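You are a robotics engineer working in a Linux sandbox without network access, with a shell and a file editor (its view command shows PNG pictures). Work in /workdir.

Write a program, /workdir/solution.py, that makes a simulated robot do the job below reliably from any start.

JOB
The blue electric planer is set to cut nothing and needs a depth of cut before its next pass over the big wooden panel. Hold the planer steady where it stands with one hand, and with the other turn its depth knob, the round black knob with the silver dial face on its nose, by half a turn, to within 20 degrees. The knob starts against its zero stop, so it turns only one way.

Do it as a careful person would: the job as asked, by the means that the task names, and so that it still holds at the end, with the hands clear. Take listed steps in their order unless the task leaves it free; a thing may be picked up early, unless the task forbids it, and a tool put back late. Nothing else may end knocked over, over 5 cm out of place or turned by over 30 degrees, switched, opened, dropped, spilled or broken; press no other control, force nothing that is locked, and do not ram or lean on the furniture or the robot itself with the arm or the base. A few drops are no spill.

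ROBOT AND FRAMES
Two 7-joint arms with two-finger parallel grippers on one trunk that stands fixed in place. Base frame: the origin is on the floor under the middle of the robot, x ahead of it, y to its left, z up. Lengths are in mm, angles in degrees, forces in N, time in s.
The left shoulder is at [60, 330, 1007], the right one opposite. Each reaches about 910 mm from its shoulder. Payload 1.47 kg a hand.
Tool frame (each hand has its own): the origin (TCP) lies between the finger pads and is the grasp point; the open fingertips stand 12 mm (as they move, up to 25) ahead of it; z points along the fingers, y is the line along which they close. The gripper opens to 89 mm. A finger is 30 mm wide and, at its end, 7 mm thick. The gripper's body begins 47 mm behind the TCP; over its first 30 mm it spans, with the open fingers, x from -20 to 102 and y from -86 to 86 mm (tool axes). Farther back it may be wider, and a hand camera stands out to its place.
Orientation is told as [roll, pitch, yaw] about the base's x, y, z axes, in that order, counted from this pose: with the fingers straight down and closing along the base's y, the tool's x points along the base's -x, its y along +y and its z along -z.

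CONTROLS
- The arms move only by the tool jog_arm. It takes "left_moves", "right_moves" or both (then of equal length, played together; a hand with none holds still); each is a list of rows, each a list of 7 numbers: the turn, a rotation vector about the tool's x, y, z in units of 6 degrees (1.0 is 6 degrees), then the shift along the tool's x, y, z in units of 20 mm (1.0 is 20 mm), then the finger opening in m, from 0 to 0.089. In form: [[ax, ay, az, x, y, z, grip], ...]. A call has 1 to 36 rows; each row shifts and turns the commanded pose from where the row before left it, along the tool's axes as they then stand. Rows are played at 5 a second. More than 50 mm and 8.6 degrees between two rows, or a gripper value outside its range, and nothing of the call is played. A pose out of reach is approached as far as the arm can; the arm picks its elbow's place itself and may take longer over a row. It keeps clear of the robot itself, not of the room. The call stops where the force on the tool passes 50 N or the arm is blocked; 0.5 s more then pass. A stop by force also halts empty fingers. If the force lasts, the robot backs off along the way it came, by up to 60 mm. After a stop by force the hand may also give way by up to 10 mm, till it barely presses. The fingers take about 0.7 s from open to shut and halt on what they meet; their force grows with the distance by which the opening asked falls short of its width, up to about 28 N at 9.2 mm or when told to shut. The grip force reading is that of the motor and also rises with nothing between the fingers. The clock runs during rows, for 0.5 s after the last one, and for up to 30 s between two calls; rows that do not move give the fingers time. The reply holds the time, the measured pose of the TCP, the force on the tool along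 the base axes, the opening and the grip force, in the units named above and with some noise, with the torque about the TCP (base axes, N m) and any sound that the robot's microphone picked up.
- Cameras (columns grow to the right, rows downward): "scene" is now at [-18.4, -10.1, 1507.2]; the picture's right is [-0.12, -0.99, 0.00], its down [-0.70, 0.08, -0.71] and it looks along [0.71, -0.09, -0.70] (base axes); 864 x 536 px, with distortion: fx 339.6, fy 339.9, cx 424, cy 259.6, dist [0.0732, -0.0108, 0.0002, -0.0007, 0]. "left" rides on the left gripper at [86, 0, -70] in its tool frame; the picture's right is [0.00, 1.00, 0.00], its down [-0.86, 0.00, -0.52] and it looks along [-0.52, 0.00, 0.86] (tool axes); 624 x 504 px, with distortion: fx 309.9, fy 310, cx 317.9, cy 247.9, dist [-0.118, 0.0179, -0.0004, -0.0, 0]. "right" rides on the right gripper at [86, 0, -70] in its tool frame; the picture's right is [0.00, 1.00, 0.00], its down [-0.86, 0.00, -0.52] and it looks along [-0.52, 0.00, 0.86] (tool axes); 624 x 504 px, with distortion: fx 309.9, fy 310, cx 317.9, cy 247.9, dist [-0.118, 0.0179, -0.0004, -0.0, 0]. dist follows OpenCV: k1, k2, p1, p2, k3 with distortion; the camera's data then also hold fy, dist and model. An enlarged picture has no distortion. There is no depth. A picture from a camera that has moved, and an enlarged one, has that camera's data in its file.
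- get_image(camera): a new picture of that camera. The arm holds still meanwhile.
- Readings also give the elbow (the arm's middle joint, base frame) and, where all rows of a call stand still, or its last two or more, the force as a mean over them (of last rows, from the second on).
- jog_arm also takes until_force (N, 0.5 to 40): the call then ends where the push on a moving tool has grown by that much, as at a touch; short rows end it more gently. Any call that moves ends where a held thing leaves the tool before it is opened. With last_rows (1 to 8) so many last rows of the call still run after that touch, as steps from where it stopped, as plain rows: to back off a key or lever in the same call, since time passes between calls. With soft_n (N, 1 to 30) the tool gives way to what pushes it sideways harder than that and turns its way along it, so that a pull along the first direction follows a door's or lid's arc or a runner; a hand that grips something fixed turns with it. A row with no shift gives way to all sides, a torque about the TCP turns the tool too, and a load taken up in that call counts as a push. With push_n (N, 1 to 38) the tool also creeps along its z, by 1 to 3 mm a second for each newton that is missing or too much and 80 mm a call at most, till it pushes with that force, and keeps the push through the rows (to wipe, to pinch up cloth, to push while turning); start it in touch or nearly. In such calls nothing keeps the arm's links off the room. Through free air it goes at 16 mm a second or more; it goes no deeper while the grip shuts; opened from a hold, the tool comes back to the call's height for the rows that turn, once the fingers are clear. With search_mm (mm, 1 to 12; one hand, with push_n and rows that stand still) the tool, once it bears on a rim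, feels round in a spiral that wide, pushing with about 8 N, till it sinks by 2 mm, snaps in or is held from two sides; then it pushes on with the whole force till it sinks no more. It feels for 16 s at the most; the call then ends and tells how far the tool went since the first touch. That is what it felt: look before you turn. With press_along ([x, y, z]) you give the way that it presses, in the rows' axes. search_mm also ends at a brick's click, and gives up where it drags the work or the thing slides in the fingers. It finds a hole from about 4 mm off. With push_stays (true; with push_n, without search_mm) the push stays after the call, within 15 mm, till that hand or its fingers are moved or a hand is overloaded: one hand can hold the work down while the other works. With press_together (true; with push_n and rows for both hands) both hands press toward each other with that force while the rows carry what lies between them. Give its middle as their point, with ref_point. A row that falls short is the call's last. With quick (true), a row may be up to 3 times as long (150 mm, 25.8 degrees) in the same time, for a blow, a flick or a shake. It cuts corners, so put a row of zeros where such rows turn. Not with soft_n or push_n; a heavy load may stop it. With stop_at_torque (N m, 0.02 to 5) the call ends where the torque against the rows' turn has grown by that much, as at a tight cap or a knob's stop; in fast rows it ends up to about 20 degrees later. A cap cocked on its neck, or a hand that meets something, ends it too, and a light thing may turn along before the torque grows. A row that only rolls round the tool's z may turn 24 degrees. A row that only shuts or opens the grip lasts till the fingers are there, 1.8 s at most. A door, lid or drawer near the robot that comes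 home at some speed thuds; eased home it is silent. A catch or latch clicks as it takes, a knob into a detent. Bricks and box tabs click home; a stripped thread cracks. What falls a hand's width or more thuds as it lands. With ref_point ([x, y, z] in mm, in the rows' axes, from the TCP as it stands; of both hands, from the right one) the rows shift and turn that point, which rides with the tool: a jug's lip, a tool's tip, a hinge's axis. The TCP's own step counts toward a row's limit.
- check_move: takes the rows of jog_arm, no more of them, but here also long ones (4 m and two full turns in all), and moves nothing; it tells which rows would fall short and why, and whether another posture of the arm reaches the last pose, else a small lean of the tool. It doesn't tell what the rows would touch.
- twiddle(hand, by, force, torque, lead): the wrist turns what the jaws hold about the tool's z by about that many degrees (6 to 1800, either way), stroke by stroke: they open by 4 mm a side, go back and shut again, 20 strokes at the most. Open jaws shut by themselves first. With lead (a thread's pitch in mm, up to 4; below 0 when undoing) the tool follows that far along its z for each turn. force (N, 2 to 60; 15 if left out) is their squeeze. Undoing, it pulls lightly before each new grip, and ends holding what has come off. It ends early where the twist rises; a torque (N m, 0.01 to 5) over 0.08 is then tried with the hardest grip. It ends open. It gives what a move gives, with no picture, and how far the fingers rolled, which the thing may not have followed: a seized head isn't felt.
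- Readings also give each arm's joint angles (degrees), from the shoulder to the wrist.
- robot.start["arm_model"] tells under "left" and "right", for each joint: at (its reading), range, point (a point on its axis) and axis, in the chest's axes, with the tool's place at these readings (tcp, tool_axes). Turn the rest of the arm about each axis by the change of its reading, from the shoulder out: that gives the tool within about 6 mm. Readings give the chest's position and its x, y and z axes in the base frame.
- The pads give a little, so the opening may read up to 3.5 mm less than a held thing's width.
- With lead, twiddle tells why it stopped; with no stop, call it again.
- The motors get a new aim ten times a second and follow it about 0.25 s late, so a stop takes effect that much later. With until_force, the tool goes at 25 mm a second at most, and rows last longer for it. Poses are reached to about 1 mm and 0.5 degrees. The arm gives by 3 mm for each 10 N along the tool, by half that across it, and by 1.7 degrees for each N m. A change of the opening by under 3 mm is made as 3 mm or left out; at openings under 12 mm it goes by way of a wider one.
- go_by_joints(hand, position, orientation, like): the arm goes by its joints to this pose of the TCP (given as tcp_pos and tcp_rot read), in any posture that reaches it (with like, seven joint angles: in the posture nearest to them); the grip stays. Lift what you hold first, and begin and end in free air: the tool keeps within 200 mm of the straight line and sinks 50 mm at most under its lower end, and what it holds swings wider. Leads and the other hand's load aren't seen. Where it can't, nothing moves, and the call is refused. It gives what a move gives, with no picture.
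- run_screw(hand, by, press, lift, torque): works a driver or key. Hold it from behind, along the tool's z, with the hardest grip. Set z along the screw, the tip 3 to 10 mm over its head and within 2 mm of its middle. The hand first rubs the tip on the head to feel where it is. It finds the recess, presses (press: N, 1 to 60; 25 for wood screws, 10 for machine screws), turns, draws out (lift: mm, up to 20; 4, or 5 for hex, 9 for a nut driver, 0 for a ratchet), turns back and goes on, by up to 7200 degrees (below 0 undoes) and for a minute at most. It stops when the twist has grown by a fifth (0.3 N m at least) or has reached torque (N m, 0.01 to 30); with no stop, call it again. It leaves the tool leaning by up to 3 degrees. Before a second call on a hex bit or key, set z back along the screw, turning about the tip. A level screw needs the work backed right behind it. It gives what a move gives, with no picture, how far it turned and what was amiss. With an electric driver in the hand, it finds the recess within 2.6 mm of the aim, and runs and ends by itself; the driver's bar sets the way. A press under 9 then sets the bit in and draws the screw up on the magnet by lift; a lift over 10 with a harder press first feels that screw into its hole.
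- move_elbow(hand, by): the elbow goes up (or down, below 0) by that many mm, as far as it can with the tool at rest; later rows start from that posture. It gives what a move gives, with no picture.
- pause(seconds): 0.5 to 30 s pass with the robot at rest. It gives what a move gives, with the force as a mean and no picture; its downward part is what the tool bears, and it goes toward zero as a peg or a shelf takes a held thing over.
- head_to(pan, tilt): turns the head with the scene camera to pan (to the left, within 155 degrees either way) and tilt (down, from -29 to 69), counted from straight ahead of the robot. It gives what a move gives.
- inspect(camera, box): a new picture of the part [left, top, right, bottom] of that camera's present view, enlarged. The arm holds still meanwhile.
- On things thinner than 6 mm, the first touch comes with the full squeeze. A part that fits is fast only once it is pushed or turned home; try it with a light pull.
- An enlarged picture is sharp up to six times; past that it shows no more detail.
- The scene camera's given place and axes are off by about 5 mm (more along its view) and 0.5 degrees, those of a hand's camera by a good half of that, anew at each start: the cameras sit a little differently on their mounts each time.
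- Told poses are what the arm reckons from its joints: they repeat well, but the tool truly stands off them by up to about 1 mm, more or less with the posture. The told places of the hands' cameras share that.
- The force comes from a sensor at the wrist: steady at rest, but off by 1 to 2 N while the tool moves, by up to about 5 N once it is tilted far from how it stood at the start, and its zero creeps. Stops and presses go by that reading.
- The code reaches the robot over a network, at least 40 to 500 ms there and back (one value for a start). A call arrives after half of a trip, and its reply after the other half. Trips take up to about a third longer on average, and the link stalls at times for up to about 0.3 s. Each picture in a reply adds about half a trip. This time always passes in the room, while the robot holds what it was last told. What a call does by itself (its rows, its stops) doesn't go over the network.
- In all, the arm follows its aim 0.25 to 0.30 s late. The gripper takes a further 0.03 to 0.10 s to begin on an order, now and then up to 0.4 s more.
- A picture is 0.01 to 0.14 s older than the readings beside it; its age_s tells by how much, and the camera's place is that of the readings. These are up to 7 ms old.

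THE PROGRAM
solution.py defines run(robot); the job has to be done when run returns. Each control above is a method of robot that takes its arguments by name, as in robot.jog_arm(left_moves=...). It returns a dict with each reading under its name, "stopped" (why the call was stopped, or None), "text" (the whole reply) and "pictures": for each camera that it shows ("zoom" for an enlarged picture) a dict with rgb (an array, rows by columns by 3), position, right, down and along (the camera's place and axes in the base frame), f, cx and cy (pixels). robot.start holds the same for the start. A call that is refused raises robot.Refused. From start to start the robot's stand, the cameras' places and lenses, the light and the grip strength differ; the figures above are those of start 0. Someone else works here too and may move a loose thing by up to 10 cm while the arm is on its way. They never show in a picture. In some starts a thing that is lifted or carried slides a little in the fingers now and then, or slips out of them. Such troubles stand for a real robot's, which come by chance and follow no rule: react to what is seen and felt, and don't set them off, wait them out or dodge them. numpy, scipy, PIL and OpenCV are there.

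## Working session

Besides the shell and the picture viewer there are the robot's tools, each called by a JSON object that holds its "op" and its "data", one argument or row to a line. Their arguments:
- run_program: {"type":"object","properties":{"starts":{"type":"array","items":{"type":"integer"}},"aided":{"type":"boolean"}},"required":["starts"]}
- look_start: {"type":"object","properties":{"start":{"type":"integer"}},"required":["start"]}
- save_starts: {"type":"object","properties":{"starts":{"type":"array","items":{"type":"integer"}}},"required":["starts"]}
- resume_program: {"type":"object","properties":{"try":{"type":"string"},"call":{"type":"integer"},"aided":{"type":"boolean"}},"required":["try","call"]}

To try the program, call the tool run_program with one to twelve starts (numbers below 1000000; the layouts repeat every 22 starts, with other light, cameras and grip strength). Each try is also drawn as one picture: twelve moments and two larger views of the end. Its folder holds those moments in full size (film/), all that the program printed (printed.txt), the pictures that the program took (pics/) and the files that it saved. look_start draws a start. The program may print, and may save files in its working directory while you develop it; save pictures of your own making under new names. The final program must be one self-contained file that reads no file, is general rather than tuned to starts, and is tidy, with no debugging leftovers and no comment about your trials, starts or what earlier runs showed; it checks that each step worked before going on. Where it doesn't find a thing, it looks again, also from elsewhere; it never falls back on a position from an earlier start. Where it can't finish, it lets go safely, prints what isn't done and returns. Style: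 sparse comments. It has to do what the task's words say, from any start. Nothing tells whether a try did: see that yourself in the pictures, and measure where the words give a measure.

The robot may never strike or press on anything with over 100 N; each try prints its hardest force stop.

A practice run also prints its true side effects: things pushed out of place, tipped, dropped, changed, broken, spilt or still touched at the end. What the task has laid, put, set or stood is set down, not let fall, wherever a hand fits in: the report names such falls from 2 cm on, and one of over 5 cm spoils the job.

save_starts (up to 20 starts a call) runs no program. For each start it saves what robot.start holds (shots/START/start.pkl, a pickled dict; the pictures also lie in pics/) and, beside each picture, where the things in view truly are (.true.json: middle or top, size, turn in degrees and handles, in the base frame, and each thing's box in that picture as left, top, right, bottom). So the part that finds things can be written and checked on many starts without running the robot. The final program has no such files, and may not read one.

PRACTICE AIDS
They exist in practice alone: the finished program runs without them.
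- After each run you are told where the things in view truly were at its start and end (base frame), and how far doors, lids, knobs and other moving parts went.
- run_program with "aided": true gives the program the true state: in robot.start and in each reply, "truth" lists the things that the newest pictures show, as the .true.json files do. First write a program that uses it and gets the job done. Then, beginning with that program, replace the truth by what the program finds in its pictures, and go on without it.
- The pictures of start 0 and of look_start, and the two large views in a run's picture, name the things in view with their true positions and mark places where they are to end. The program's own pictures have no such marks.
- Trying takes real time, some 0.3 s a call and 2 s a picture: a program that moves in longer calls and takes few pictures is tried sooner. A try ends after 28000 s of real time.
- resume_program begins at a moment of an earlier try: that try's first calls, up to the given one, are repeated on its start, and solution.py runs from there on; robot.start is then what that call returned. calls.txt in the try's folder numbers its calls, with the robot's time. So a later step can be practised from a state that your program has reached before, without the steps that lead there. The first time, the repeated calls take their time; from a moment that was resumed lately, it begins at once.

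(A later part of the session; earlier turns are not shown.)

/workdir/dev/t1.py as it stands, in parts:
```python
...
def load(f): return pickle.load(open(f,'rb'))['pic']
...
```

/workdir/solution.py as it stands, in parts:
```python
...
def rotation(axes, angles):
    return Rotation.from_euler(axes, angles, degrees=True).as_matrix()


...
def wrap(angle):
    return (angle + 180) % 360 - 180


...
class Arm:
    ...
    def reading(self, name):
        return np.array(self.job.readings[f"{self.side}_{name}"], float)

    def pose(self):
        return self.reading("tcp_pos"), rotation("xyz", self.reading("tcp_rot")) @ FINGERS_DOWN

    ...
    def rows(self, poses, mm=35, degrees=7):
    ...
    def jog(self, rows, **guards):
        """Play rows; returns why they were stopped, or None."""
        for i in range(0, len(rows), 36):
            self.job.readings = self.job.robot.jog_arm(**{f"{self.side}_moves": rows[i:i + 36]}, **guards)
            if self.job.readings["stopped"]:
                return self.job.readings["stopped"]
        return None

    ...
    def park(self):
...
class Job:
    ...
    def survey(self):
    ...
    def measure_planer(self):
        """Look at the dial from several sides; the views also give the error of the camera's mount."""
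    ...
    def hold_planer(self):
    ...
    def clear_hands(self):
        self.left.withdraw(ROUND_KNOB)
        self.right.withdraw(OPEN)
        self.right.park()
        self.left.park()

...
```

```bash
cd /workdir; ls; wc solution.py; cat solution.py
```

```text
dev
pics
runs
shots
solution.py
start0
  526  2792 24583 solution.py
"""Set the planer's depth of cut: the right hand holds its handle while the left turns the knob half a turn.

The knob is too far away for upright fingers, so the left hand leans and swings round the knob's axis in
strokes. Its camera looks down on the dial, which gives the knob's place and how far it has turned.
"""
from collections import namedtuple

import cv2
import numpy as np
from scipy.ndimage import gaussian_filter1d, maximum_filter
from scipy.spatial.transform import Rotation

GOAL = 180.0  # degrees, counter-clockwise from above: the dial's numbers rise clockwise

# The planer's shape (mm, degrees). The plain part of the handle lies well behind trigger and lock-on button.
PLANER_LENGTH = 270.0
DIAL_RADIUS = 18.0
HANDLE_BEHIND_DIAL, HANDLE_ABOVE_DIAL, HANDLE_SLOPE = 180.0, 33.0, 24.0
HANDLE_WIDTHS, KNOB_WIDTHS = (28.0, 48.0), (39.0, 51.0)
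FREE_SECTOR = 60  # the fingers clear the handle's post this far to either side of the nose

OPEN, ROUND_KNOB, SHUT = 0.089, 0.058, 0.0
DIAL_IN_VIEW = np.array([-78.0, 0.0, 112.0])  # tool frame: ahead of the fingers, mid-picture
DIAL_IN_GRIP = np.array([-1.0, 0.0, 5.0])
UP = np.array([0.0, 0.0, 1.0])
FINGERS_DOWN = np.diag([-1.0, 1.0, -1.0])

# Out of the head camera's way, with each wrist wound so that it has room for the turns to come.
REST = {
    "left": dict(position=[420, 330, 1130], orientation=[0, 0, 90], like=[40, -25, -30, 110, -12, 92, -78]),
    "right": dict(position=[420, -380, 1130], orientation=[0, 0, -90], like=[30, -25, -30, 110, -12, 92, -87]),
}

Dial = namedtuple("Dial", "centre angle")


class Setback(Exception):
    """A step didn't work out; the hands withdraw and the job is taken up again."""


def rotation(axes, angles):
    return Rotation.from_euler(axes, angles, degrees=True).as_matrix()


def leaning(tilt, bearing, roll=180):
    """Tool axes with the fingers raised by tilt toward the bearing; a roll of 180 puts the camera on top."""
    return rotation("yz", [-tilt, bearing]) @ FINGERS_DOWN @ rotation("z", roll)


def wrap(angle):
    return (angle + 180) % 360 - 180


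def project(pic, points):
    d = np.asarray(points, float) - pic["position"]
    depth = np.maximum(d @ pic["along"], 1.0)
    x, y = d @ pic["right"] / depth, d @ pic["down"] / depth
    k1, k2, p1, p2, k3 = pic.get("dist", np.zeros(5))
    r2 = np.minimum(x * x + y * y, 3.0)
    g = 1 + r2 * (k1 + r2 * (k2 + r2 * k3))
    u = x * g + 2 * p1 * x * y + p2 * (r2 + 2 * x * x)
    v = y * g + 2 * p2 * x * y + p1 * (r2 + 2 * y * y)
    return np.stack([pic["cx"] + pic["f"] * u, pic["cy"] + pic.get("fy", pic["f"]) * v], -1)


def sight_lines(pic, pixels):
    matrix = np.array([[pic["f"], 0, pic["cx"]], [0, pic.get("fy", pic["f"]), pic["cy"]], [0, 0, 1]], float)
    dist = np.asarray(pic.get("dist", np.zeros(5)), float)
    xy = cv2.undistortPoints(np.asarray(pixels, float).reshape(-1, 1, 2), matrix, dist).reshape(-1, 2)
    d = xy[:, :1] * pic["right"] + xy[:, 1:] * pic["down"] + pic["along"]
    return d / np.linalg.norm(d, axis=1, keepdims=True)


def blue_things(pic):
    """Where a planer would stand to make each of the largest patches of strong blue."""
    hsv = cv2.cvtColor(cv2.GaussianBlur(pic["rgb"], (0, 0), 1.0), cv2.COLOR_RGB2HSV)
    blueness = np.where(cv2.inRange(hsv, (88, 0, 18), (118, 255, 255)), hsv[..., 1], 0)
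    mask = np.uint8(blueness > max(45, 0.45 * np.percentile(blueness, 99.95)))
    mask = cv2.morphologyEx(mask, cv2.MORPH_CLOSE, np.ones((7, 7), np.uint8))
    contours, _ = cv2.findContours(mask, cv2.RETR_EXTERNAL, cv2.CHAIN_APPROX_SIMPLE)
    places = []
    for contour in sorted(contours, key=cv2.contourArea, reverse=True)[:3]:
        if cv2.contourArea(contour) > 250:
            lines = sight_lines(pic, cv2.convexHull(contour))
            apart = np.linalg.norm(lines[:, None] - lines, axis=2)
            a, b = np.unravel_index(apart.argmax(), apart.shape)
            places.append(pic["position"] + (lines[a] + lines[b]) / 2 * PLANER_LENGTH / apart[a, b])
    return places


def level_view(pic, centre, x, y, blur):
    """Brightness at offsets x, y in the level plane through centre, smoothed by blur mm."""
    px_per_mm = pic["f"] / max((centre - pic["position"]) @ pic["along"], 30.0)
    gray = cv2.GaussianBlur(pic["rgb"].mean(2, dtype=np.float32), (0, 0), max(blur * px_per_mm, 0.3))
    uv = project(pic, centre + np.stack([x, y, np.zeros_like(x)], -1)).astype(np.float32)
    return cv2.remap(gray, uv[..., 0], uv[..., 1], cv2.INTER_LINEAR, borderMode=cv2.BORDER_REPLICATE) + 8


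def polar_grid(radii, count):
    a = np.arange(count)[:, None] * 2 * np.pi / count
    return np.cos(a) * radii, np.sin(a) * radii


def at_dial_size(pic, point, radius):
    """Slide a circle along its line of sight until it has the dial's radius."""
    return pic["position"] + (point - pic["position"]) * DIAL_RADIUS / radius


def bright_discs(pic, guess, span):
    """Likeliest centres of a level bright disc in a dark ring, within span mm of the guess."""
    offsets = np.arange(-span, span + 1.0)
    gy, gx = np.gradient(np.log(level_view(pic, guess, *np.meshgrid(offsets, offsets), 0.6)))
    strength = np.hypot(gx, gy) + 0.05
    radii = DIAL_RADIUS * np.exp(np.arange(-0.48, 0.49, 0.04))
    kx, ky = np.meshgrid(np.arange(-32.0, 33), np.arange(-32.0, 33))
    kr = np.hypot(kx, ky) + 1e-6
    scores = []
    for radius in radii:
        ring = np.exp(-(kr - radius) ** 2)
        ring /= -ring.sum() * kr
        scores.append(cv2.filter2D(gx / strength, -1, ring * kx) + cv2.filter2D(gy / strength, -1, ring * ky))
    best, size = np.max(scores, 0), np.argmax(scores, 0)
    peaks = np.argwhere((best == maximum_filter(best, 15)) & (best > 0.35))
    peaks = sorted(map(tuple, peaks), key=lambda peak: -best[peak])[:3]
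    return [at_dial_size(pic, guess + [offsets[c], offsets[r], 0], radii[size[r, c]]) for r, c in peaks]


def fit_rim(pic, centre):
    """The dial face's centre, with its distance taken from its size, or None."""
    count = 120
    design = np.hstack([*polar_grid(np.ones(1), count), np.ones((count, 1))])
    for band in (3.5, 2.0, 1.5):
        radii = DIAL_RADIUS + np.arange(-band, band, 0.05)
        rays = level_view(pic, centre, *polar_grid(radii, count), 0.15)
        edge = radii[gaussian_filter1d(rays, 4, axis=1, order=1, mode="nearest").argmin(1)]
        fit = np.array([0, 0, np.median(edge)])
        for scale in (1.5, 1.0, 0.6, 0.4, 0.3, 0.2, 0.2):
            weight = 1 / (1 + ((edge - design @ fit) / scale) ** 2)
            fit = np.linalg.lstsq(design * weight[:, None], edge * weight, rcond=None)[0]
        if abs(fit[2] - DIAL_RADIUS) > band:
            return None
        centre = at_dial_size(pic, centre + [fit[0], fit[1], 0], fit[2])
    return centre if np.mean(np.abs(edge - design @ fit) < 0.35) > 0.6 else None


def dial_print(x, y):
    """Ink on the dial's face at x, y mm from its centre, with the zero tick along x."""
    px, half, font = 20, 400, cv2.FONT_HERSHEY_SIMPLEX
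    face = np.zeros((2 * half, 2 * half), np.uint8)
    for tick in range(21):
        out = px * np.array([np.cos(np.radians(15 * tick)), np.sin(np.radians(15 * tick))])
        label, inner, outer = (np.rint(half + r * out).astype(int) for r in (8.7, 14.6 if tick % 5 else 13.3, 17.4))
        cv2.line(face, inner.tolist(), outer.tolist(), 255, 8)
        if tick % 5 == 0:
            text = ("0", ".5", "1", "1.5", "2")[tick // 5]
            size = 2.5 if len(text) > 2 else 3.3
            (width, height), _ = cv2.getTextSize(text, font, size, 1)
            cv2.putText(face, text, (label + [-width // 2, height // 2]).tolist(), font, size, 255, 14)
    face = cv2.GaussianBlur(face.astype(np.float32), (0, 0), 0.3 * px)
    return cv2.remap(face, np.float32(half + px * x), np.float32(half - px * y), cv2.INTER_LINEAR)


def zero_bearing(pic, centre):
    """Bearing of the dial's zero tick in the base frame, or None where the print doesn't match clearly."""
    count = 720
    grid = polar_grid(np.arange(5.5, 16.8, 0.25), count)
    spectra = []
    for rings in (-np.log(level_view(pic, centre, *grid, 0.2)), dial_print(*grid)):
        rings = rings - gaussian_filter1d(rings, 40, axis=0, mode="wrap")
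        rings /= rings.std(0) + 0.3 * rings.std() + 1e-6
        spectra.append(np.fft.rfft(rings / (np.linalg.norm(rings) + 1e-6), axis=0))
    match = np.fft.irfft((spectra[0] * spectra[1].conj()).sum(1), count)
    peak = int(match.argmax())
    rival = np.roll(match, -peak)[15:-15].max()
    return peak * 360 / count if match[peak] > 0.4 and rival < 0.85 * match[peak] else None


class Arm:
    def __init__(self, job, side):
        self.job, self.side = job, side
        self.opening = OPEN
        self.way_out = None  # set while the fingers are down at the planer

        start = job.robot.start
        model = start["arm_model"][side]
        points = np.array(model["point"])
        self.shoulder = np.array(start["chest position"]) + points[0] @ np.array(start["chest axes"])
        self.length = np.linalg.norm(points[3] - points[0]) + np.linalg.norm(points[4] - points[3])
        hand = np.array(model["tool_axes"]) @ (np.array(model["tcp"]) - points[4])
        self.hand_length, self.wrist_offset = hand[2], np.hypot(hand[0], hand[1])

    def reading(self, name):
        return np.array(self.job.readings[f"{self.side}_{name}"], float)

    def pose(self):
        return self.reading("tcp_pos"), rotation("xyz", self.reading("tcp_rot")) @ FINGERS_DOWN

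    def spare_reach(self, position, axes):
        to_shoulder = self.shoulder - (position - self.hand_length * axes[:, 2])
        x, y, z = to_shoulder @ axes
        return self.length - np.hypot(np.hypot(x, y) - self.wrist_offset, z)

    def rows(self, poses, mm=35, degrees=7):
        position, axes = self.pose()
        rows = []
        for goal, goal_axes in poses:
            turn = Rotation.from_matrix(axes.T @ goal_axes).as_rotvec(degrees=True)
            count = max(1, int(np.ceil(max(np.linalg.norm(goal - position) / mm, np.linalg.norm(turn) / degrees))))
            step = (goal - position) / count
            for _ in range(count):
                rows.append(np.r_[turn / count / 6, step @ axes / 20, self.opening].tolist())
                axes = axes @ Rotation.from_rotvec(turn / count, degrees=True).as_matrix()
            position = goal
        return rows

    def still_rows(self, count):
        return [[0.0] * 6 + [self.opening] for _ in range(count)]

    def jog(self, rows, **guards):
        """Play rows; returns why they were stopped, or None."""
        for i in range(0, len(rows), 36):
            self.job.readings = self.job.robot.jog_arm(**{f"{self.side}_moves": rows[i:i + 36]}, **guards)
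            if self.job.readings["stopped"]:
                return self.job.readings["stopped"]
        return None

    def move(self, position, axes, within=3.0, **guards):
        for _ in range(3):
            stopped = self.jog(self.rows([(position, axes)], 15 if guards else 35) + self.still_rows(2), **guards)
            if stopped:
                raise Setback(f"the {self.side} hand was stopped: {stopped}")
            here, here_axes = self.pose()
            miss = np.linalg.norm(here - position)
            twist = np.degrees(Rotation.from_matrix(here_axes.T @ axes).magnitude())
            if miss < within and twist < 2:
                return
        if miss > 3 or twist > 2:
            raise Setback(f"the {self.side} hand fell short by {miss:.0f} mm and {twist:.0f} degrees")

    def set_fingers(self, opening):
        self.opening = opening
        self.jog(self.still_rows(6))

    def steady_force(self):
        self.jog(self.still_rows(3))
        return self.reading("wrist_force")

    def holds(self, widths):
        return widths[0] < self.reading("width") < widths[1] and self.reading("grip_force") > 8

    def grasp(self, widths, name):
        """Shut the fingers, then give way until the hand no longer pushes what it holds."""
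        unloaded = self.steady_force()
        self.set_fingers(SHUT)
        for _ in range(5):
            force = self.steady_force() - unloaded
            if not self.holds(widths):
                raise Setback(f"the {self.side} fingers shut to {self.reading('width'):.0f} mm, not on the {name}")
            size = np.linalg.norm(force)
            if self.side == "right" or size >= 4: print("DBG grasp", self.side, force.round(1), self.reading("width"), self.reading("ft_torque"), self.reading("joint angles").round())
            if size < 4:
                return
            position, axes = self.pose()
            self.jog(self.rows([(position + force / size * min(0.25 * size, 2.0), axes)]))

    def withdraw(self, opening):
        if self.way_out is not None:
            self.set_fingers(opening)
            position, axes = self.pose()
            self.move(position + self.way_out, axes, within=10)
            self.way_out = None

    def park(self):
        rest = REST[self.side]
        goal = np.array(rest["position"], float)
        self.opening = OPEN
        position, axes = self.pose()
        if position[0] > goal[0] + 100:  # a move by joints may dip, so leave the bench on a straight line
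            self.jog(self.rows([(goal, axes)]))
        try:
            self.job.readings = self.job.robot.go_by_joints(hand=self.side, **rest)
        except self.job.robot.Refused:
            print("DBG refused")
            self.move(goal, rotation("xyz", rest["orientation"]) @ FINGERS_DOWN, within=10)
        if np.linalg.norm(self.pose()[0] - goal) > 20:
            raise Setback(f"the {self.side} hand didn't get to its resting place")


class Job:
    def __init__(self, robot):
        self.robot, self.readings = robot, robot.start
        self.left, self.right = Arm(self, "left"), Arm(self, "right")
        self.camera_error = np.zeros(3)  # of the left camera, in its tool frame
        self.knob = None  # centre of the dial face
        self.heading = None  # bearing from the planer's nose to its tail
        self.turned = 0.0
        self.tilt, self.sector = None, None  # the left hand's lean and its range of bearings

    def picture(self, camera):
        return self.robot.get_image(camera=camera)["pictures"][camera]

    def enlarge(self, camera, pic, point, size):
        """An enlarged picture that reaches size mm round the point, or None if that is out of view."""
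        height, width = pic["rgb"].shape[:2]
        middle = project(pic, point)
        if not (0 <= middle[0] < width and 0 <= middle[1] < height):
            return None
        zoom = np.clip(height / 2 * ((point - pic["position"]) @ pic["along"]) / (size * pic["f"]), 1.1, 6)
        half = np.array([width, height]) / (2 * zoom)
        middle = np.clip(middle, half, [width, height] - half)
        box = np.r_[middle - half, middle + half].astype(int).tolist()
        return self.robot.inspect(camera=camera, box=box)["pictures"]["zoom"]

    def find_dial(self, camera, pic, discs):
        for disc in discs:
            close = self.enlarge(camera, pic, disc, 32)
            centre = None if close is None else fit_rim(close, disc)
            angle = None if centre is None else zero_bearing(close, centre)
            if angle is not None:
                return Dial(centre, angle)
        return None

    def find_planer(self, camera):
        pic = self.picture(camera)
        for place in blue_things(pic):
            close = self.enlarge(camera, pic, place, 0.6 * PLANER_LENGTH)
            dial = None if close is None else self.find_dial(camera, pic, bright_discs(close, place, 260))
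            if dial:
                self.knob, self.heading = dial.centre, dial.angle - self.turned
                print("DBG found", camera, dial.centre.round(1), dial.angle)
                return True
        return False

    def survey(self):
        for pan, tilt in ((0, 40), (-30, 40), (30, 40), (0, 58), (0, 22)):
            self.robot.head_to(pan=pan, tilt=tilt)
            if self.find_planer("scene"):
                return
        for bearing in (-25, -55, 5):
            self.left.move(np.array([520.0, 150.0, 1130.0]), leaning(70, bearing), within=10)
            if self.find_planer("left"):
                return
        raise Setback("the planer's dial is nowhere to be seen")

    def see_dial(self):
        """The dial as the left camera sees it now, or None."""
        for _ in range(2):
            pic = self.picture("left")
            dial = self.find_dial("left", pic, bright_discs(pic, self.knob, 150))
            if dial:
                return Dial(dial.centre - self.left.pose()[1] @ self.camera_error, dial.angle)
        return None

    def expect_dial(self, within):
        dial = self.see_dial()
        if dial is None:
            raise Setback("the dial is out of sight")
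        if np.linalg.norm(dial.centre - self.knob) > within:
            raise Setback(f"the knob is {np.linalg.norm(dial.centre - self.knob):.0f} mm from where it was")
        return dial

    def confirm_in_place(self):
        dial = self.expect_dial(5)
        if abs(wrap(dial.angle - self.turned - self.heading)) > 2:
            raise Setback("the planer has swung round")

    def view_pose(self, tilt, bearing):
        axes = leaning(tilt, bearing)
        return self.knob - axes @ DIAL_IN_VIEW, axes

    def grip_pose(self, bearing, tilt=None):
        axes = leaning(tilt or self.tilt, bearing)
        return self.knob - axes @ DIAL_IN_GRIP, axes

    def hover(self):
        self.left.move(*self.view_pose(self.tilt, np.mean(self.sector)))

    def plan_strokes(self):
        bearings = wrap(self.heading) + np.arange(-FREE_SECTOR, FREE_SECTOR + 1, 5)
        for steps in (10, 7, 4):
            for tilt in (45, 55, 65, 75):
                spare = [self.left.spare_reach(*self.grip_pose(b, tilt)) for b in bearings]
                least = [min(spare[i], spare[i + steps]) for i in range(len(bearings) - steps)]
                first = int(np.argmax(least))
                if least[first] > 15:
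                    self.tilt, self.sector = tilt, (bearings[first], bearings[first + steps])
                    return
        raise Setback("the knob is out of the left hand's reach")

    def measure_planer(self):
        """Look at the dial from several sides; the views also give the error of the camera's mount."""
        self.plan_strokes()
        self.hover()
        dial = self.expect_dial(200)
        self.knob, self.heading = dial.centre, dial.angle - self.turned
        self.plan_strokes()

        low, high = self.sector
        design, seen, angles = [], [], []
        for tilt, bearing in ((80, low), (50, low), (35, high), (20, high), (42, high + 25)):
            position, axes = self.view_pose(tilt, bearing)
            if self.left.spare_reach(position, axes) < 12:
                continue
            self.left.move(position, axes)
            dial = self.see_dial()
            if dial:
                design.append(np.hstack([np.eye(3), axes]))
                seen.append(dial.centre - self.knob)
                angles.append(wrap(dial.angle - self.turned - self.heading))
        if len(seen) < 2:
            raise Setback("the dial can't be seen from enough sides")
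        prior = np.hstack([np.zeros((3, 3)), 0.12 * np.eye(3)])
        fit = np.linalg.lstsq(np.vstack(design + [prior]), np.r_[np.ravel(seen), 0, 0, 0], rcond=None)[0]
        print("DBG calib", self.tilt, np.array(self.sector), (self.knob + fit[:3]).round(1), fit[3:].round(1), len(seen), np.abs(np.array(design) @ fit - seen).max().round(1), angles)
        if np.abs(np.array(design) @ fit - seen).max() > 3.5 or np.ptp(angles) > 3:
            raise Setback("the views of the dial disagree")
        self.knob = self.knob + fit[:3]
        self.camera_error = self.camera_error + fit[3:]
        self.heading += np.mean(angles)
        self.hover()

    def handle_pose(self):
        """Fingers across the handle, rolled toward the shoulder as far as the arm's reach asks."""
        aft = rotation("z", self.heading)[:, 0]
        position = self.knob + HANDLE_BEHIND_DIAL * aft + HANDLE_ABOVE_DIAL * UP
        square = leaning(-HANDLE_SLOPE, self.heading, 0)
        for roll in (20, 30, 40, 50):
            axes = max((square @ rotation("x", side * roll) for side in (1, -1)),
                       key=lambda option: self.right.spare_reach(position, option))
            if min(self.right.spare_reach(position - back * axes[:, 2], axes) for back in (0, 110)) > 20:
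                return position, axes
        raise Setback("the handle is out of the right hand's reach")

    def hold_planer(self):
        position, axes = self.handle_pose()
        self.right.move(position - 110 * axes[:, 2], axes)
        self.confirm_in_place()
        self.right.way_out = -110 * axes[:, 2]
        for back in (50, 0):
            self.right.move(position - back * axes[:, 2], axes, within=1.5, until_force=6)
            self.confirm_in_place()
        self.right.grasp(HANDLE_WIDTHS, "handle")
        self.knob = self.expect_dial(8).centre

    def read_knob(self):
        """With the planer held, any change of the dial's bearing is the knob's own turn."""
        dial = self.see_dial()
        if dial is None:
            self.left.withdraw(ROUND_KNOB)
            self.hover()
            dial = self.expect_dial(10)
        if np.linalg.norm(dial.centre - self.knob) > 10 or not self.right.holds(HANDLE_WIDTHS):
            raise Setback("the planer isn't held steady")
        self.knob = dial.centre
        self.turned = (dial.angle - self.heading + 30) % 360 - 30

    def reach_round_knob(self, bearing):
        self.left.opening = ROUND_KNOB
        if self.left.way_out is None:
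            position, axes = self.grip_pose(bearing)
            self.left.move(position + 100 * UP, axes)
            self.left.way_out = 100 * UP
            self.left.move(position + 40 * UP, axes, within=1.5, until_force=6)
            self.knob = self.expect_dial(8).centre
            self.left.move(*self.grip_pose(bearing), within=1.0, until_force=6)
        else:
            self.left.move(*self.grip_pose(bearing), within=1.0)

    def stroke(self, angle):
        self.reach_round_knob(np.mean(self.sector) - angle / 2)
        self.left.grasp(KNOB_WIDTHS, "knob")
        position, axes = self.left.pose()
        pivot = position + axes @ DIAL_IN_GRIP
        turns = [rotation("z", a) for a in np.linspace(0, angle, int(abs(angle) / 4) + 2)[1:]]
        rows = self.left.rows([(pivot + turn @ (position - pivot), turn @ axes) for turn in turns])
        stopped = self.left.jog(rows, stop_at_torque=0.6)
        print("DBG stroke", round(self.turned, 1), self.knob.round(1), stopped, self.left.reading("wrist_force"), self.left.reading("width"), self.left.reading("grip_force"))
        self.turned += Rotation.from_matrix(self.left.pose()[1] @ axes.T).as_rotvec(degrees=True)[2]
        self.left.set_fingers(ROUND_KNOB)

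    def turn_knob(self):
        poor_strokes = 0
        while abs(GOAL - self.turned) > 4:
            before = self.turned
            angle = (GOAL - before) / np.ceil(abs(GOAL - before) / np.ptp(self.sector))
            self.stroke(angle)
            self.read_knob()
            poor_strokes += (self.turned - before) / angle < 0.4
            if poor_strokes > 2:
                raise Setback("the knob doesn't follow the fingers")

    def clear_hands(self):
        self.left.withdraw(ROUND_KNOB)
        self.right.withdraw(OPEN)
        self.right.park()
        self.left.park()

    def work(self):
        self.clear_hands()
        self.survey()
        self.measure_planer()
        self.hold_planer()
        self.turn_knob()
        self.left.withdraw(ROUND_KNOB)
        self.hover()
        self.read_knob()
        self.right.withdraw(OPEN)
        if abs(GOAL - self.turned) > 10:
            raise Setback("the knob didn't stay where it was turned to")
        self.clear_hands()


def run(robot):
    job = Job(robot)
    for _ in range(5):
        try:
            job.work()
            print(f"Done: the depth knob is turned by {job.turned:.0f} degrees and the hands are clear.")
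            return
        except (Setback, robot.Refused) as trouble:
            print(f"Setback: {trouble}.")
    try:
        job.clear_hands()
    except (Setback, robot.Refused) as trouble:
        print(f"The hands may not be clear: {trouble}.")
    print(f"Not done: the depth knob is turned by about {job.turned:.0f} of {GOAL:.0f} degrees.")
```

```bash
cd /workdir; cp solution.py dev/good_v3.py; ls runs | tail -20; ls shots | tr '\n' ' '; python3 - <<'E'
import pickle,json,glob
for s in range(100,124):
    d=pickle.load(open(f'/workdir/shots/{s}/start.pkl','rb'))
    t=json.load(open(glob.glob(f'/workdir/shots/{s}/pics/*scene.true.json')[0]))
    print(s,d['left_tcp_pos'],d['right_tcp_pos'],str(t)[:200] if s==100 else '')
print(json.dumps(t)[:2500])
E
```

```text
003_start0
004_start1
005_start2
006_start0
006_start12
006_start2
007_start1
007_start12
007_start3
007_start4
007_start5
007_start6
013_start110
013_start125
013_start147
013_start166
013_start176
013_start181
013_start189
013_start194
0 1 10 100 101 102 103 104 105 106 107 108 109 11 110 111 112 113 114 115 116 117 118 119 12 120 121 122 123 124 125 126 127 128 129 13 130 131 132 133 134 135 136 137 138 139 14 140 141 142 143 144 145 146 147 148 149 15 150 151 152 153 154 155 156 157 158 159 16 160 161 162 163 164 165 166 167 168 169 17 170 171 172 173 174 175 176 177 178 179 18 180 181 182 183 184 185 186 187 188 189 19 190 191 192 193 194 195 196 197 198 199 2 20 21 22 23 24 25 3 4 5 6 7 8 9 100 [361.9, 149.5, 1179.4] [352.7, -169.4, 1156.2] {'time_s': 0.0, 'things': [{'name': 'electric planer', 'centre': [798.0, -96.0, 849.0], 'size': [311.0, 155.0, 178.0], 'yaw': -90.0, 'tilt': 0, 'foot_top_z': [760.0, 938.0], 'handles': [[779.0, -140.0
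101 [361.2, 150.9, 1142.2] [374.2, -115.6, 1129.4] 
102 [353.2, 168.8, 1135.5] [359.5, -154.6, 1155.3] 
103 [332.8, 206.7, 1164.7] [377.6, -105.7, 1150.2] 
104 [347.4, 180.0, 1158.1] [364.9, -141.8, 1217.3] 
105 [354.1, 167.0, 1213.7] [349.6, -176.6, 1202.6] 
106 [349.7, 175.2, 1177.5] [378.6, -99.6, 1217.1] 
107 [352.3, 170.2, 1152.5] [367.2, -137.6, 1126.8] 
108 [374.9, 113.6, 1230.1] [352.3, -170.4, 1211.9] 
109 [355.8, 163.2, 1220.6] [359.3, -156.0, 1155.2] 
110 [344.7, 184.8, 1227.1] [378.4, -99.5, 1173.7] 
111 [418.9, 197.6, 1132.0] [341.0, -192.0, 1215.9] 
112 [350.3, 175.3, 1193.5] [363.3, -146.1, 1166.2] 
113 [342.4, 190.1, 1199.7] [379.2, -96.5, 1203.0] 
114 [341.5, 191.1, 1208.0] [354.2, -167.8, 1208.1] 
115 [350.0, 175.1, 1213.6] [372.1, -121.0, 1149.0] 
116 [358.6, 158.0, 1230.7] [369.6, -129.1, 1207.6] 
117 [372.8, 118.6, 1159.4] [368.7, -133.4, 1170.5] 
118 [351.3, 174.1, 1169.4] [354.5, -166.5, 1210.1] 
119 [353.9, 167.3, 1156.7] [364.7, -141.6, 1215.8] 
120 [343.5, 187.9, 1196.6] [374.2, -115.0, 1152.6] 
121 [347.9, 180.4, 1129.1] [352.1, -171.2, 1138.2] 
122 [359.0, 155.9, 1139.6] [369.1, -130.9, 1161.4] 
123 [352.1, 170.3, 1230.1] [373.1, -118.2, 1175.2] 
{"time_s": 0.0, "things": [{"name": "electric planer", "centre": [798.0, -46.0, 849.0], "size": [311.0, 155.0, 178.0], "yaw": -90.0, "tilt": 0, "foot_top_z": [760.0, 938.0], "handles": [[779.0, -90.0, 906.0]], "box": [466, 233, 586, 303]}, {"name": "planer depth knob", "centre": [779.0, 83.0, 854.0], "handles": [[779.0, 83.0, 862.0]], "moves": "turns", "axis": [0.0, 0.0, 1.0], "pivot": [779.0, 83.0, 850.0], "now": 0.0, "shut_open": [0.0, 300.0], "box": [471, 241, 488, 261]}]}
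```

```bash
cd /workdir; ls runs/013_start110 runs/013_start110/film; cat runs/013_start110/printed.txt; cat runs/013_start110/calls.txt | cut -c1-150 | head -130; python3 - <<'E'
import json,glob
for s in range(100,124):
    t=json.load(open(glob.glob(f'/workdir/shots/{s}/pics/*scene.true.json')[0]))
    print(s,[(x['name'],x['centre']) for x in t['things']])
E
```

```text
runs/013_start110:
calls.txt
film
film.png
pics
printed.txt
solution.py

runs/013_start110/film:
00_0s.png
01_6s.png
02_17s.png
03_31s.png
04_42s.png
05_56s.png
06_70s.png
07_81s.png
08_94s.png
09_107s.png
10_121s.png
11_134s.png
DBG found scene [775.9 144.9 867.7] 270.5
DBG calib 45 [-80. -30.] [778.3 131.9 872.8] [0.  1.7 3. ] 4 0.7 [0.0, 0.0, 0.0, 0.0]
DBG grasp right [1.3 0.3 0.1] 37.6 [0.04 0.36 0.04] [ 28.  49. -17.  66.  39.  44. -89.]
DBG stroke 0.0 [777.9 131.8 872.7] None [ 2.9 -0.6 -2.2] 44.5 28.4
DBG stroke 45.5 [777.2 130.7 872.5] None [ 3.2  0.7 -1.2] 44.8 27.5
DBG stroke 90.0 [776.6 130.1 872.4] None [ 3.5  1.3 -2.1] 44.5 28.1
DBG stroke 135.0 [776.4 130.2 872.3] None [ 4.2  0.  -2.1] 44.8 27.7
Done: the depth knob is turned by 180 degrees and the hands are clear.
1 2.0 s go_by_joints
2 4.2 s go_by_joints
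3 5.5 s head_to
4 5.7 s get_image
5 6.0 s inspect
6 6.9 s inspect
7 10.6 s jog_arm
8 10.7 s get_image
9 11.4 s inspect
10 14.1 s jog_arm
11 14.3 s get_image
12 15.0 s inspect
13 17.2 s jog_arm
14 17.4 s get_image
15 18.1 s inspect
16 20.9 s jog_arm
17 21.1 s get_image
18 21.8 s inspect
19 23.8 s jog_arm
20 24.0 s get_image
21 24.7 s inspect
22 27.5 s jog_arm
23 31.2 s jog_arm
24 31.4 s get_image
25 32.1 s inspect
26 35.7 s jog_arm
27 35.9 s get_image
28 36.6 s inspect
29 39.8 s jog_arm
30 40.0 s get_image
31 40.7 s inspect
32 42.1 s jog_arm
33 44.4 s jog_arm
34 45.8 s jog_arm
35 45.9 s get_image
36 46.6 s inspect
37 48.6 s jog_arm
38 52.2 s jog_arm
39 52.3 s get_image
40 53.0 s inspect
41 55.8 s jog_arm
42 57.1 s jog_arm
43 59.5 s jog_arm
44 60.8 s jog_arm
45 63.9 s jog_arm
46 66.0 s jog_arm
47 66.2 s get_image
48 66.9 s inspect
49 69.5 s jog_arm
50 70.8 s jog_arm
51 72.1 s jog_arm
52 74.5 s jog_arm
53 75.8 s jog_arm
54 78.9 s jog_arm
55 81.0 s jog_arm
56 81.2 s get_image
57 81.8 s inspect
58 84.4 s jog_arm
59 85.8 s jog_arm
60 87.1 s jog_arm
61 89.2 s jog_arm
62 90.5 s jog_arm
63 93.7 s jog_arm
64 95.8 s jog_arm
65 95.9 s get_image
66 96.6 s inspect
67 99.2 s jog_arm
68 100.5 s jog_arm
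69 102.8 s jog_arm
70 104.2 s jog_arm
71 107.3 s jog_arm
72 109.4 s jog_arm
73 109.5 s get_image
74 110.2 s inspect
75 112.3 s jog_arm
76 114.0 s jog_arm
77 115.9 s jog_arm
78 116.0 s get_image
79 116.7 s inspect
80 119.2 s jog_arm
81 121.1 s jog_arm
82 125.2 s jog_arm
83 127.3 s go_by_joints
84 131.2 s jog_arm
85 133.5 s go_by_joints
100 [('electric planer', [798.0, -96.0, 849.0]), ('planer depth knob', [779.0, 33.0, 854.0])]
101 [('electric planer', [798.0, -46.0, 849.0]), ('planer depth knob', [779.0, 83.0, 854.0])]
102 [('electric planer', [748.0, -46.0, 849.0]), ('planer depth knob', [729.0, 83.0, 854.0])]
103 [('electric planer', [798.0, 4.0, 849.0]), ('planer depth knob', [779.0, 133.0, 854.0])]
104 [('electric planer', [748.0, -96.0, 849.0]), ('planer depth knob', [729.0, 33.0, 854.0])]
105 [('electric planer', [798.0, -96.0, 849.0]), ('planer depth knob', [779.0, 33.0, 854.0])]
106 [('electric planer', [798.0, -46.0, 849.0]), ('planer depth knob', [779.0, 83.0, 854.0])]
107 [('electric planer', [748.0, -46.0, 849.0]), ('planer depth knob', [729.0, 83.0, 854.0]), ('planer lock-on button', [711.0, -10.0, 905.0]), ('planer trigger', [729.0, -32.0, 892.0])]
108 [('electric planer', [748.0, -96.0, 849.0]), ('planer depth knob', [729.0, 33.0, 854.0])]
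109 [('electric planer', [798.0, -96.0, 849.0]), ('planer depth knob', [779.0, 33.0, 854.0])]
110 [('electric planer', [798.0, 4.0, 849.0]), ('planer depth knob', [779.0, 133.0, 854.0])]
111 [('electric planer', [748.0, -96.0, 849.0]), ('planer depth knob', [729.0, 33.0, 854.0])]
112 [('electric planer', [798.0, -96.0, 849.0]), ('planer depth knob', [779.0, 33.0, 854.0])]
113 [('electric planer', [798.0, -46.0, 849.0]), ('planer depth knob', [779.0, 83.0, 854.0])]
114 [('electric planer', [748.0, -46.0, 849.0]), ('planer depth knob', [729.0, 83.0, 854.0])]
115 [('electric planer', [798.0, 4.0, 849.0]), ('planer depth knob', [779.0, 133.0, 854.0])]
116 [('electric planer', [748.0, -96.0, 849.0]), ('planer depth knob', [729.0, 33.0, 854.0])]
117 [('electric planer', [798.0, -96.0, 849.0]), ('planer depth knob', [779.0, 33.0, 854.0])]
118 [('electric planer', [798.0, -46.0, 849.0]), ('planer depth knob', [779.0, 83.0, 854.0])]
119 [('electric planer', [748.0, -46.0, 849.0]), ('planer depth knob', [729.0, 83.0, 854.0])]
120 [('electric planer', [798.0, 4.0, 849.0]), ('planer depth knob', [779.0, 133.0, 854.0])]
121 [('electric planer', [748.0, -96.0, 849.0]), ('planer depth knob', [729.0, 33.0, 854.0]), ('planer lock-on button', [711.0, -60.0, 905.0])]
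122 [('electric planer', [798.0, -96.0, 849.0]), ('planer depth knob', [779.0, 33.0, 854.0])]
123 [('electric planer', [798.0, -46.0, 849.0]), ('planer depth knob', [779.0, 83.0, 854.0])]
```

View /workdir/start0/pics/000_scene.png

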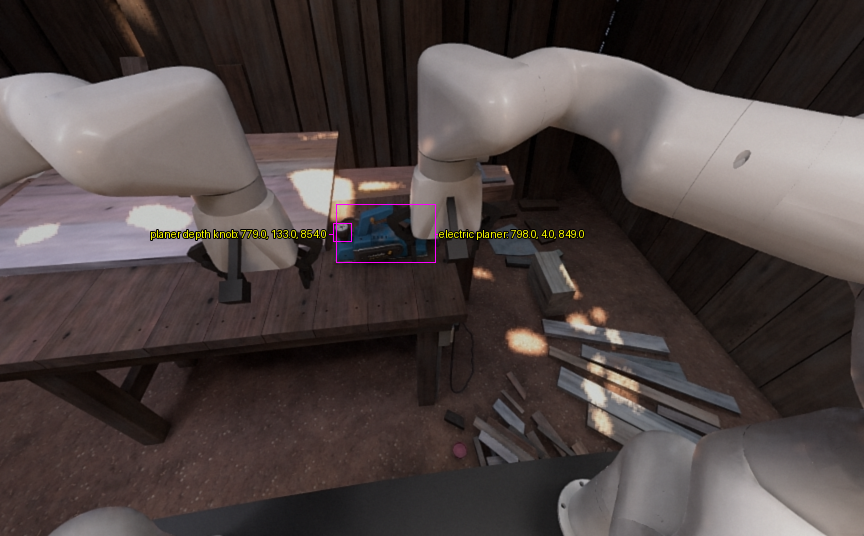

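```bash
cd /workdir; cat > dev/wrap.py <<'E'


# ---------------- TEST WRAPPER ----------------
_plain_run = run
def _drag(robot, shift, turn):
    job = Job(robot)
    job.clear_hands(); job.survey(); job.measure_planer(); job.hold_planer()
    job.left.park()
    p, ax = job.right.pose()
    mid = job.knob + 130 * rotation("z", job.heading)[:, 0]
    poses = []
    for t in np.linspace(0, 1, 15)[1:]:
        R = rotation("z", turn * t)
        poses.append((mid + R @ (p - mid) + t * np.array([*shift, 0.0]), R @ ax))
    print("drag", job.right.jog(job.right.rows(poses)), job.right.pose()[0].round(), job.right.reading("wrist_force"))
    job.right.way_out = -110 * job.right.pose()[1][:, 2]
    job.clear_hands()

def _once(name, when, effect, nth=1):
    orig = getattr(Job, name); state = {"n": 0}
    def f(self, *a, **k):
        state["n"] += 1
        hit = state["n"] == nth
        if hit and when == "before": print("INJECT before", name); effect(self)
        r = orig(self, *a, **k)
        if hit and when == "after": print("INJECT after", name); effect(self)
        return r
    setattr(Job, name, f)

def _shift(dx, dy, dh=0):
    def e(job):
        job.knob = job.knob + np.array([dx, dy, 0.0]); job.heading += dh
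    return e

def run(robot):
    key = tuple(int(round(v)) for v in robot.start["left_tcp_pos"])
    sc = SCENARIOS[min(SCENARIOS, key=lambda k: np.linalg.norm(np.subtract(k, key)))]
    print("SCENARIO", sc)
    exec(sc, dict(globals(), robot=robot))
    _plain_run(robot)
E
cat > dev/mk.py <<'E'
import sys,pickle,json
base=sys.argv[1]; sc=json.load(open(sys.argv[2]))
d={tuple(int(round(v)) for v in pickle.load(open(f'/workdir/shots/{s}/start.pkl','rb'))['left_tcp_pos']):c for s,c in sc.items()}
open('/workdir/solution.py','w').write(open(base).read()+open('/workdir/dev/wrap.py').read()+"\nSCENARIOS = "+repr(d)+"\n")
E
cat > dev/sc1.json <<'E'
{"100": "_drag(robot, (70, -60), 0)",
 "104": "_drag(robot, (-95, 0), 20)",
 "103": "_drag(robot, (-50, -50), -25)",
 "101": "_once('survey','after',_shift(70,-70,15))",
 "102": "_once('measure_planer','after',_shift(-60,60))",
 "105": "o=Job.find_planer; Job.find_planer=lambda s,c,o=o: c!='scene' and o(s,c)"
}
E
python3 dev/mk.py dev/good_v3.py dev/sc1.json; tail -3 solution.py
```

```text
    _plain_run(robot)

SCENARIOS = {(362, 150, 1179): '_drag(robot, (70, -60), 0)', (347, 180, 1158): '_drag(robot, (-95, 0), 20)', (333, 207, 1165): '_drag(robot, (-50, -50), -25)', (361, 151, 1142): "_once('survey','after',_shift(70,-70,15))", (353, 169, 1136): "_once('measure_planer','after',_shift(-60,60))", (354, 167, 1214): "o=Job.find_planer; Job.find_planer=lambda s,c,o=o: c!='scene' and o(s,c)"}
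```

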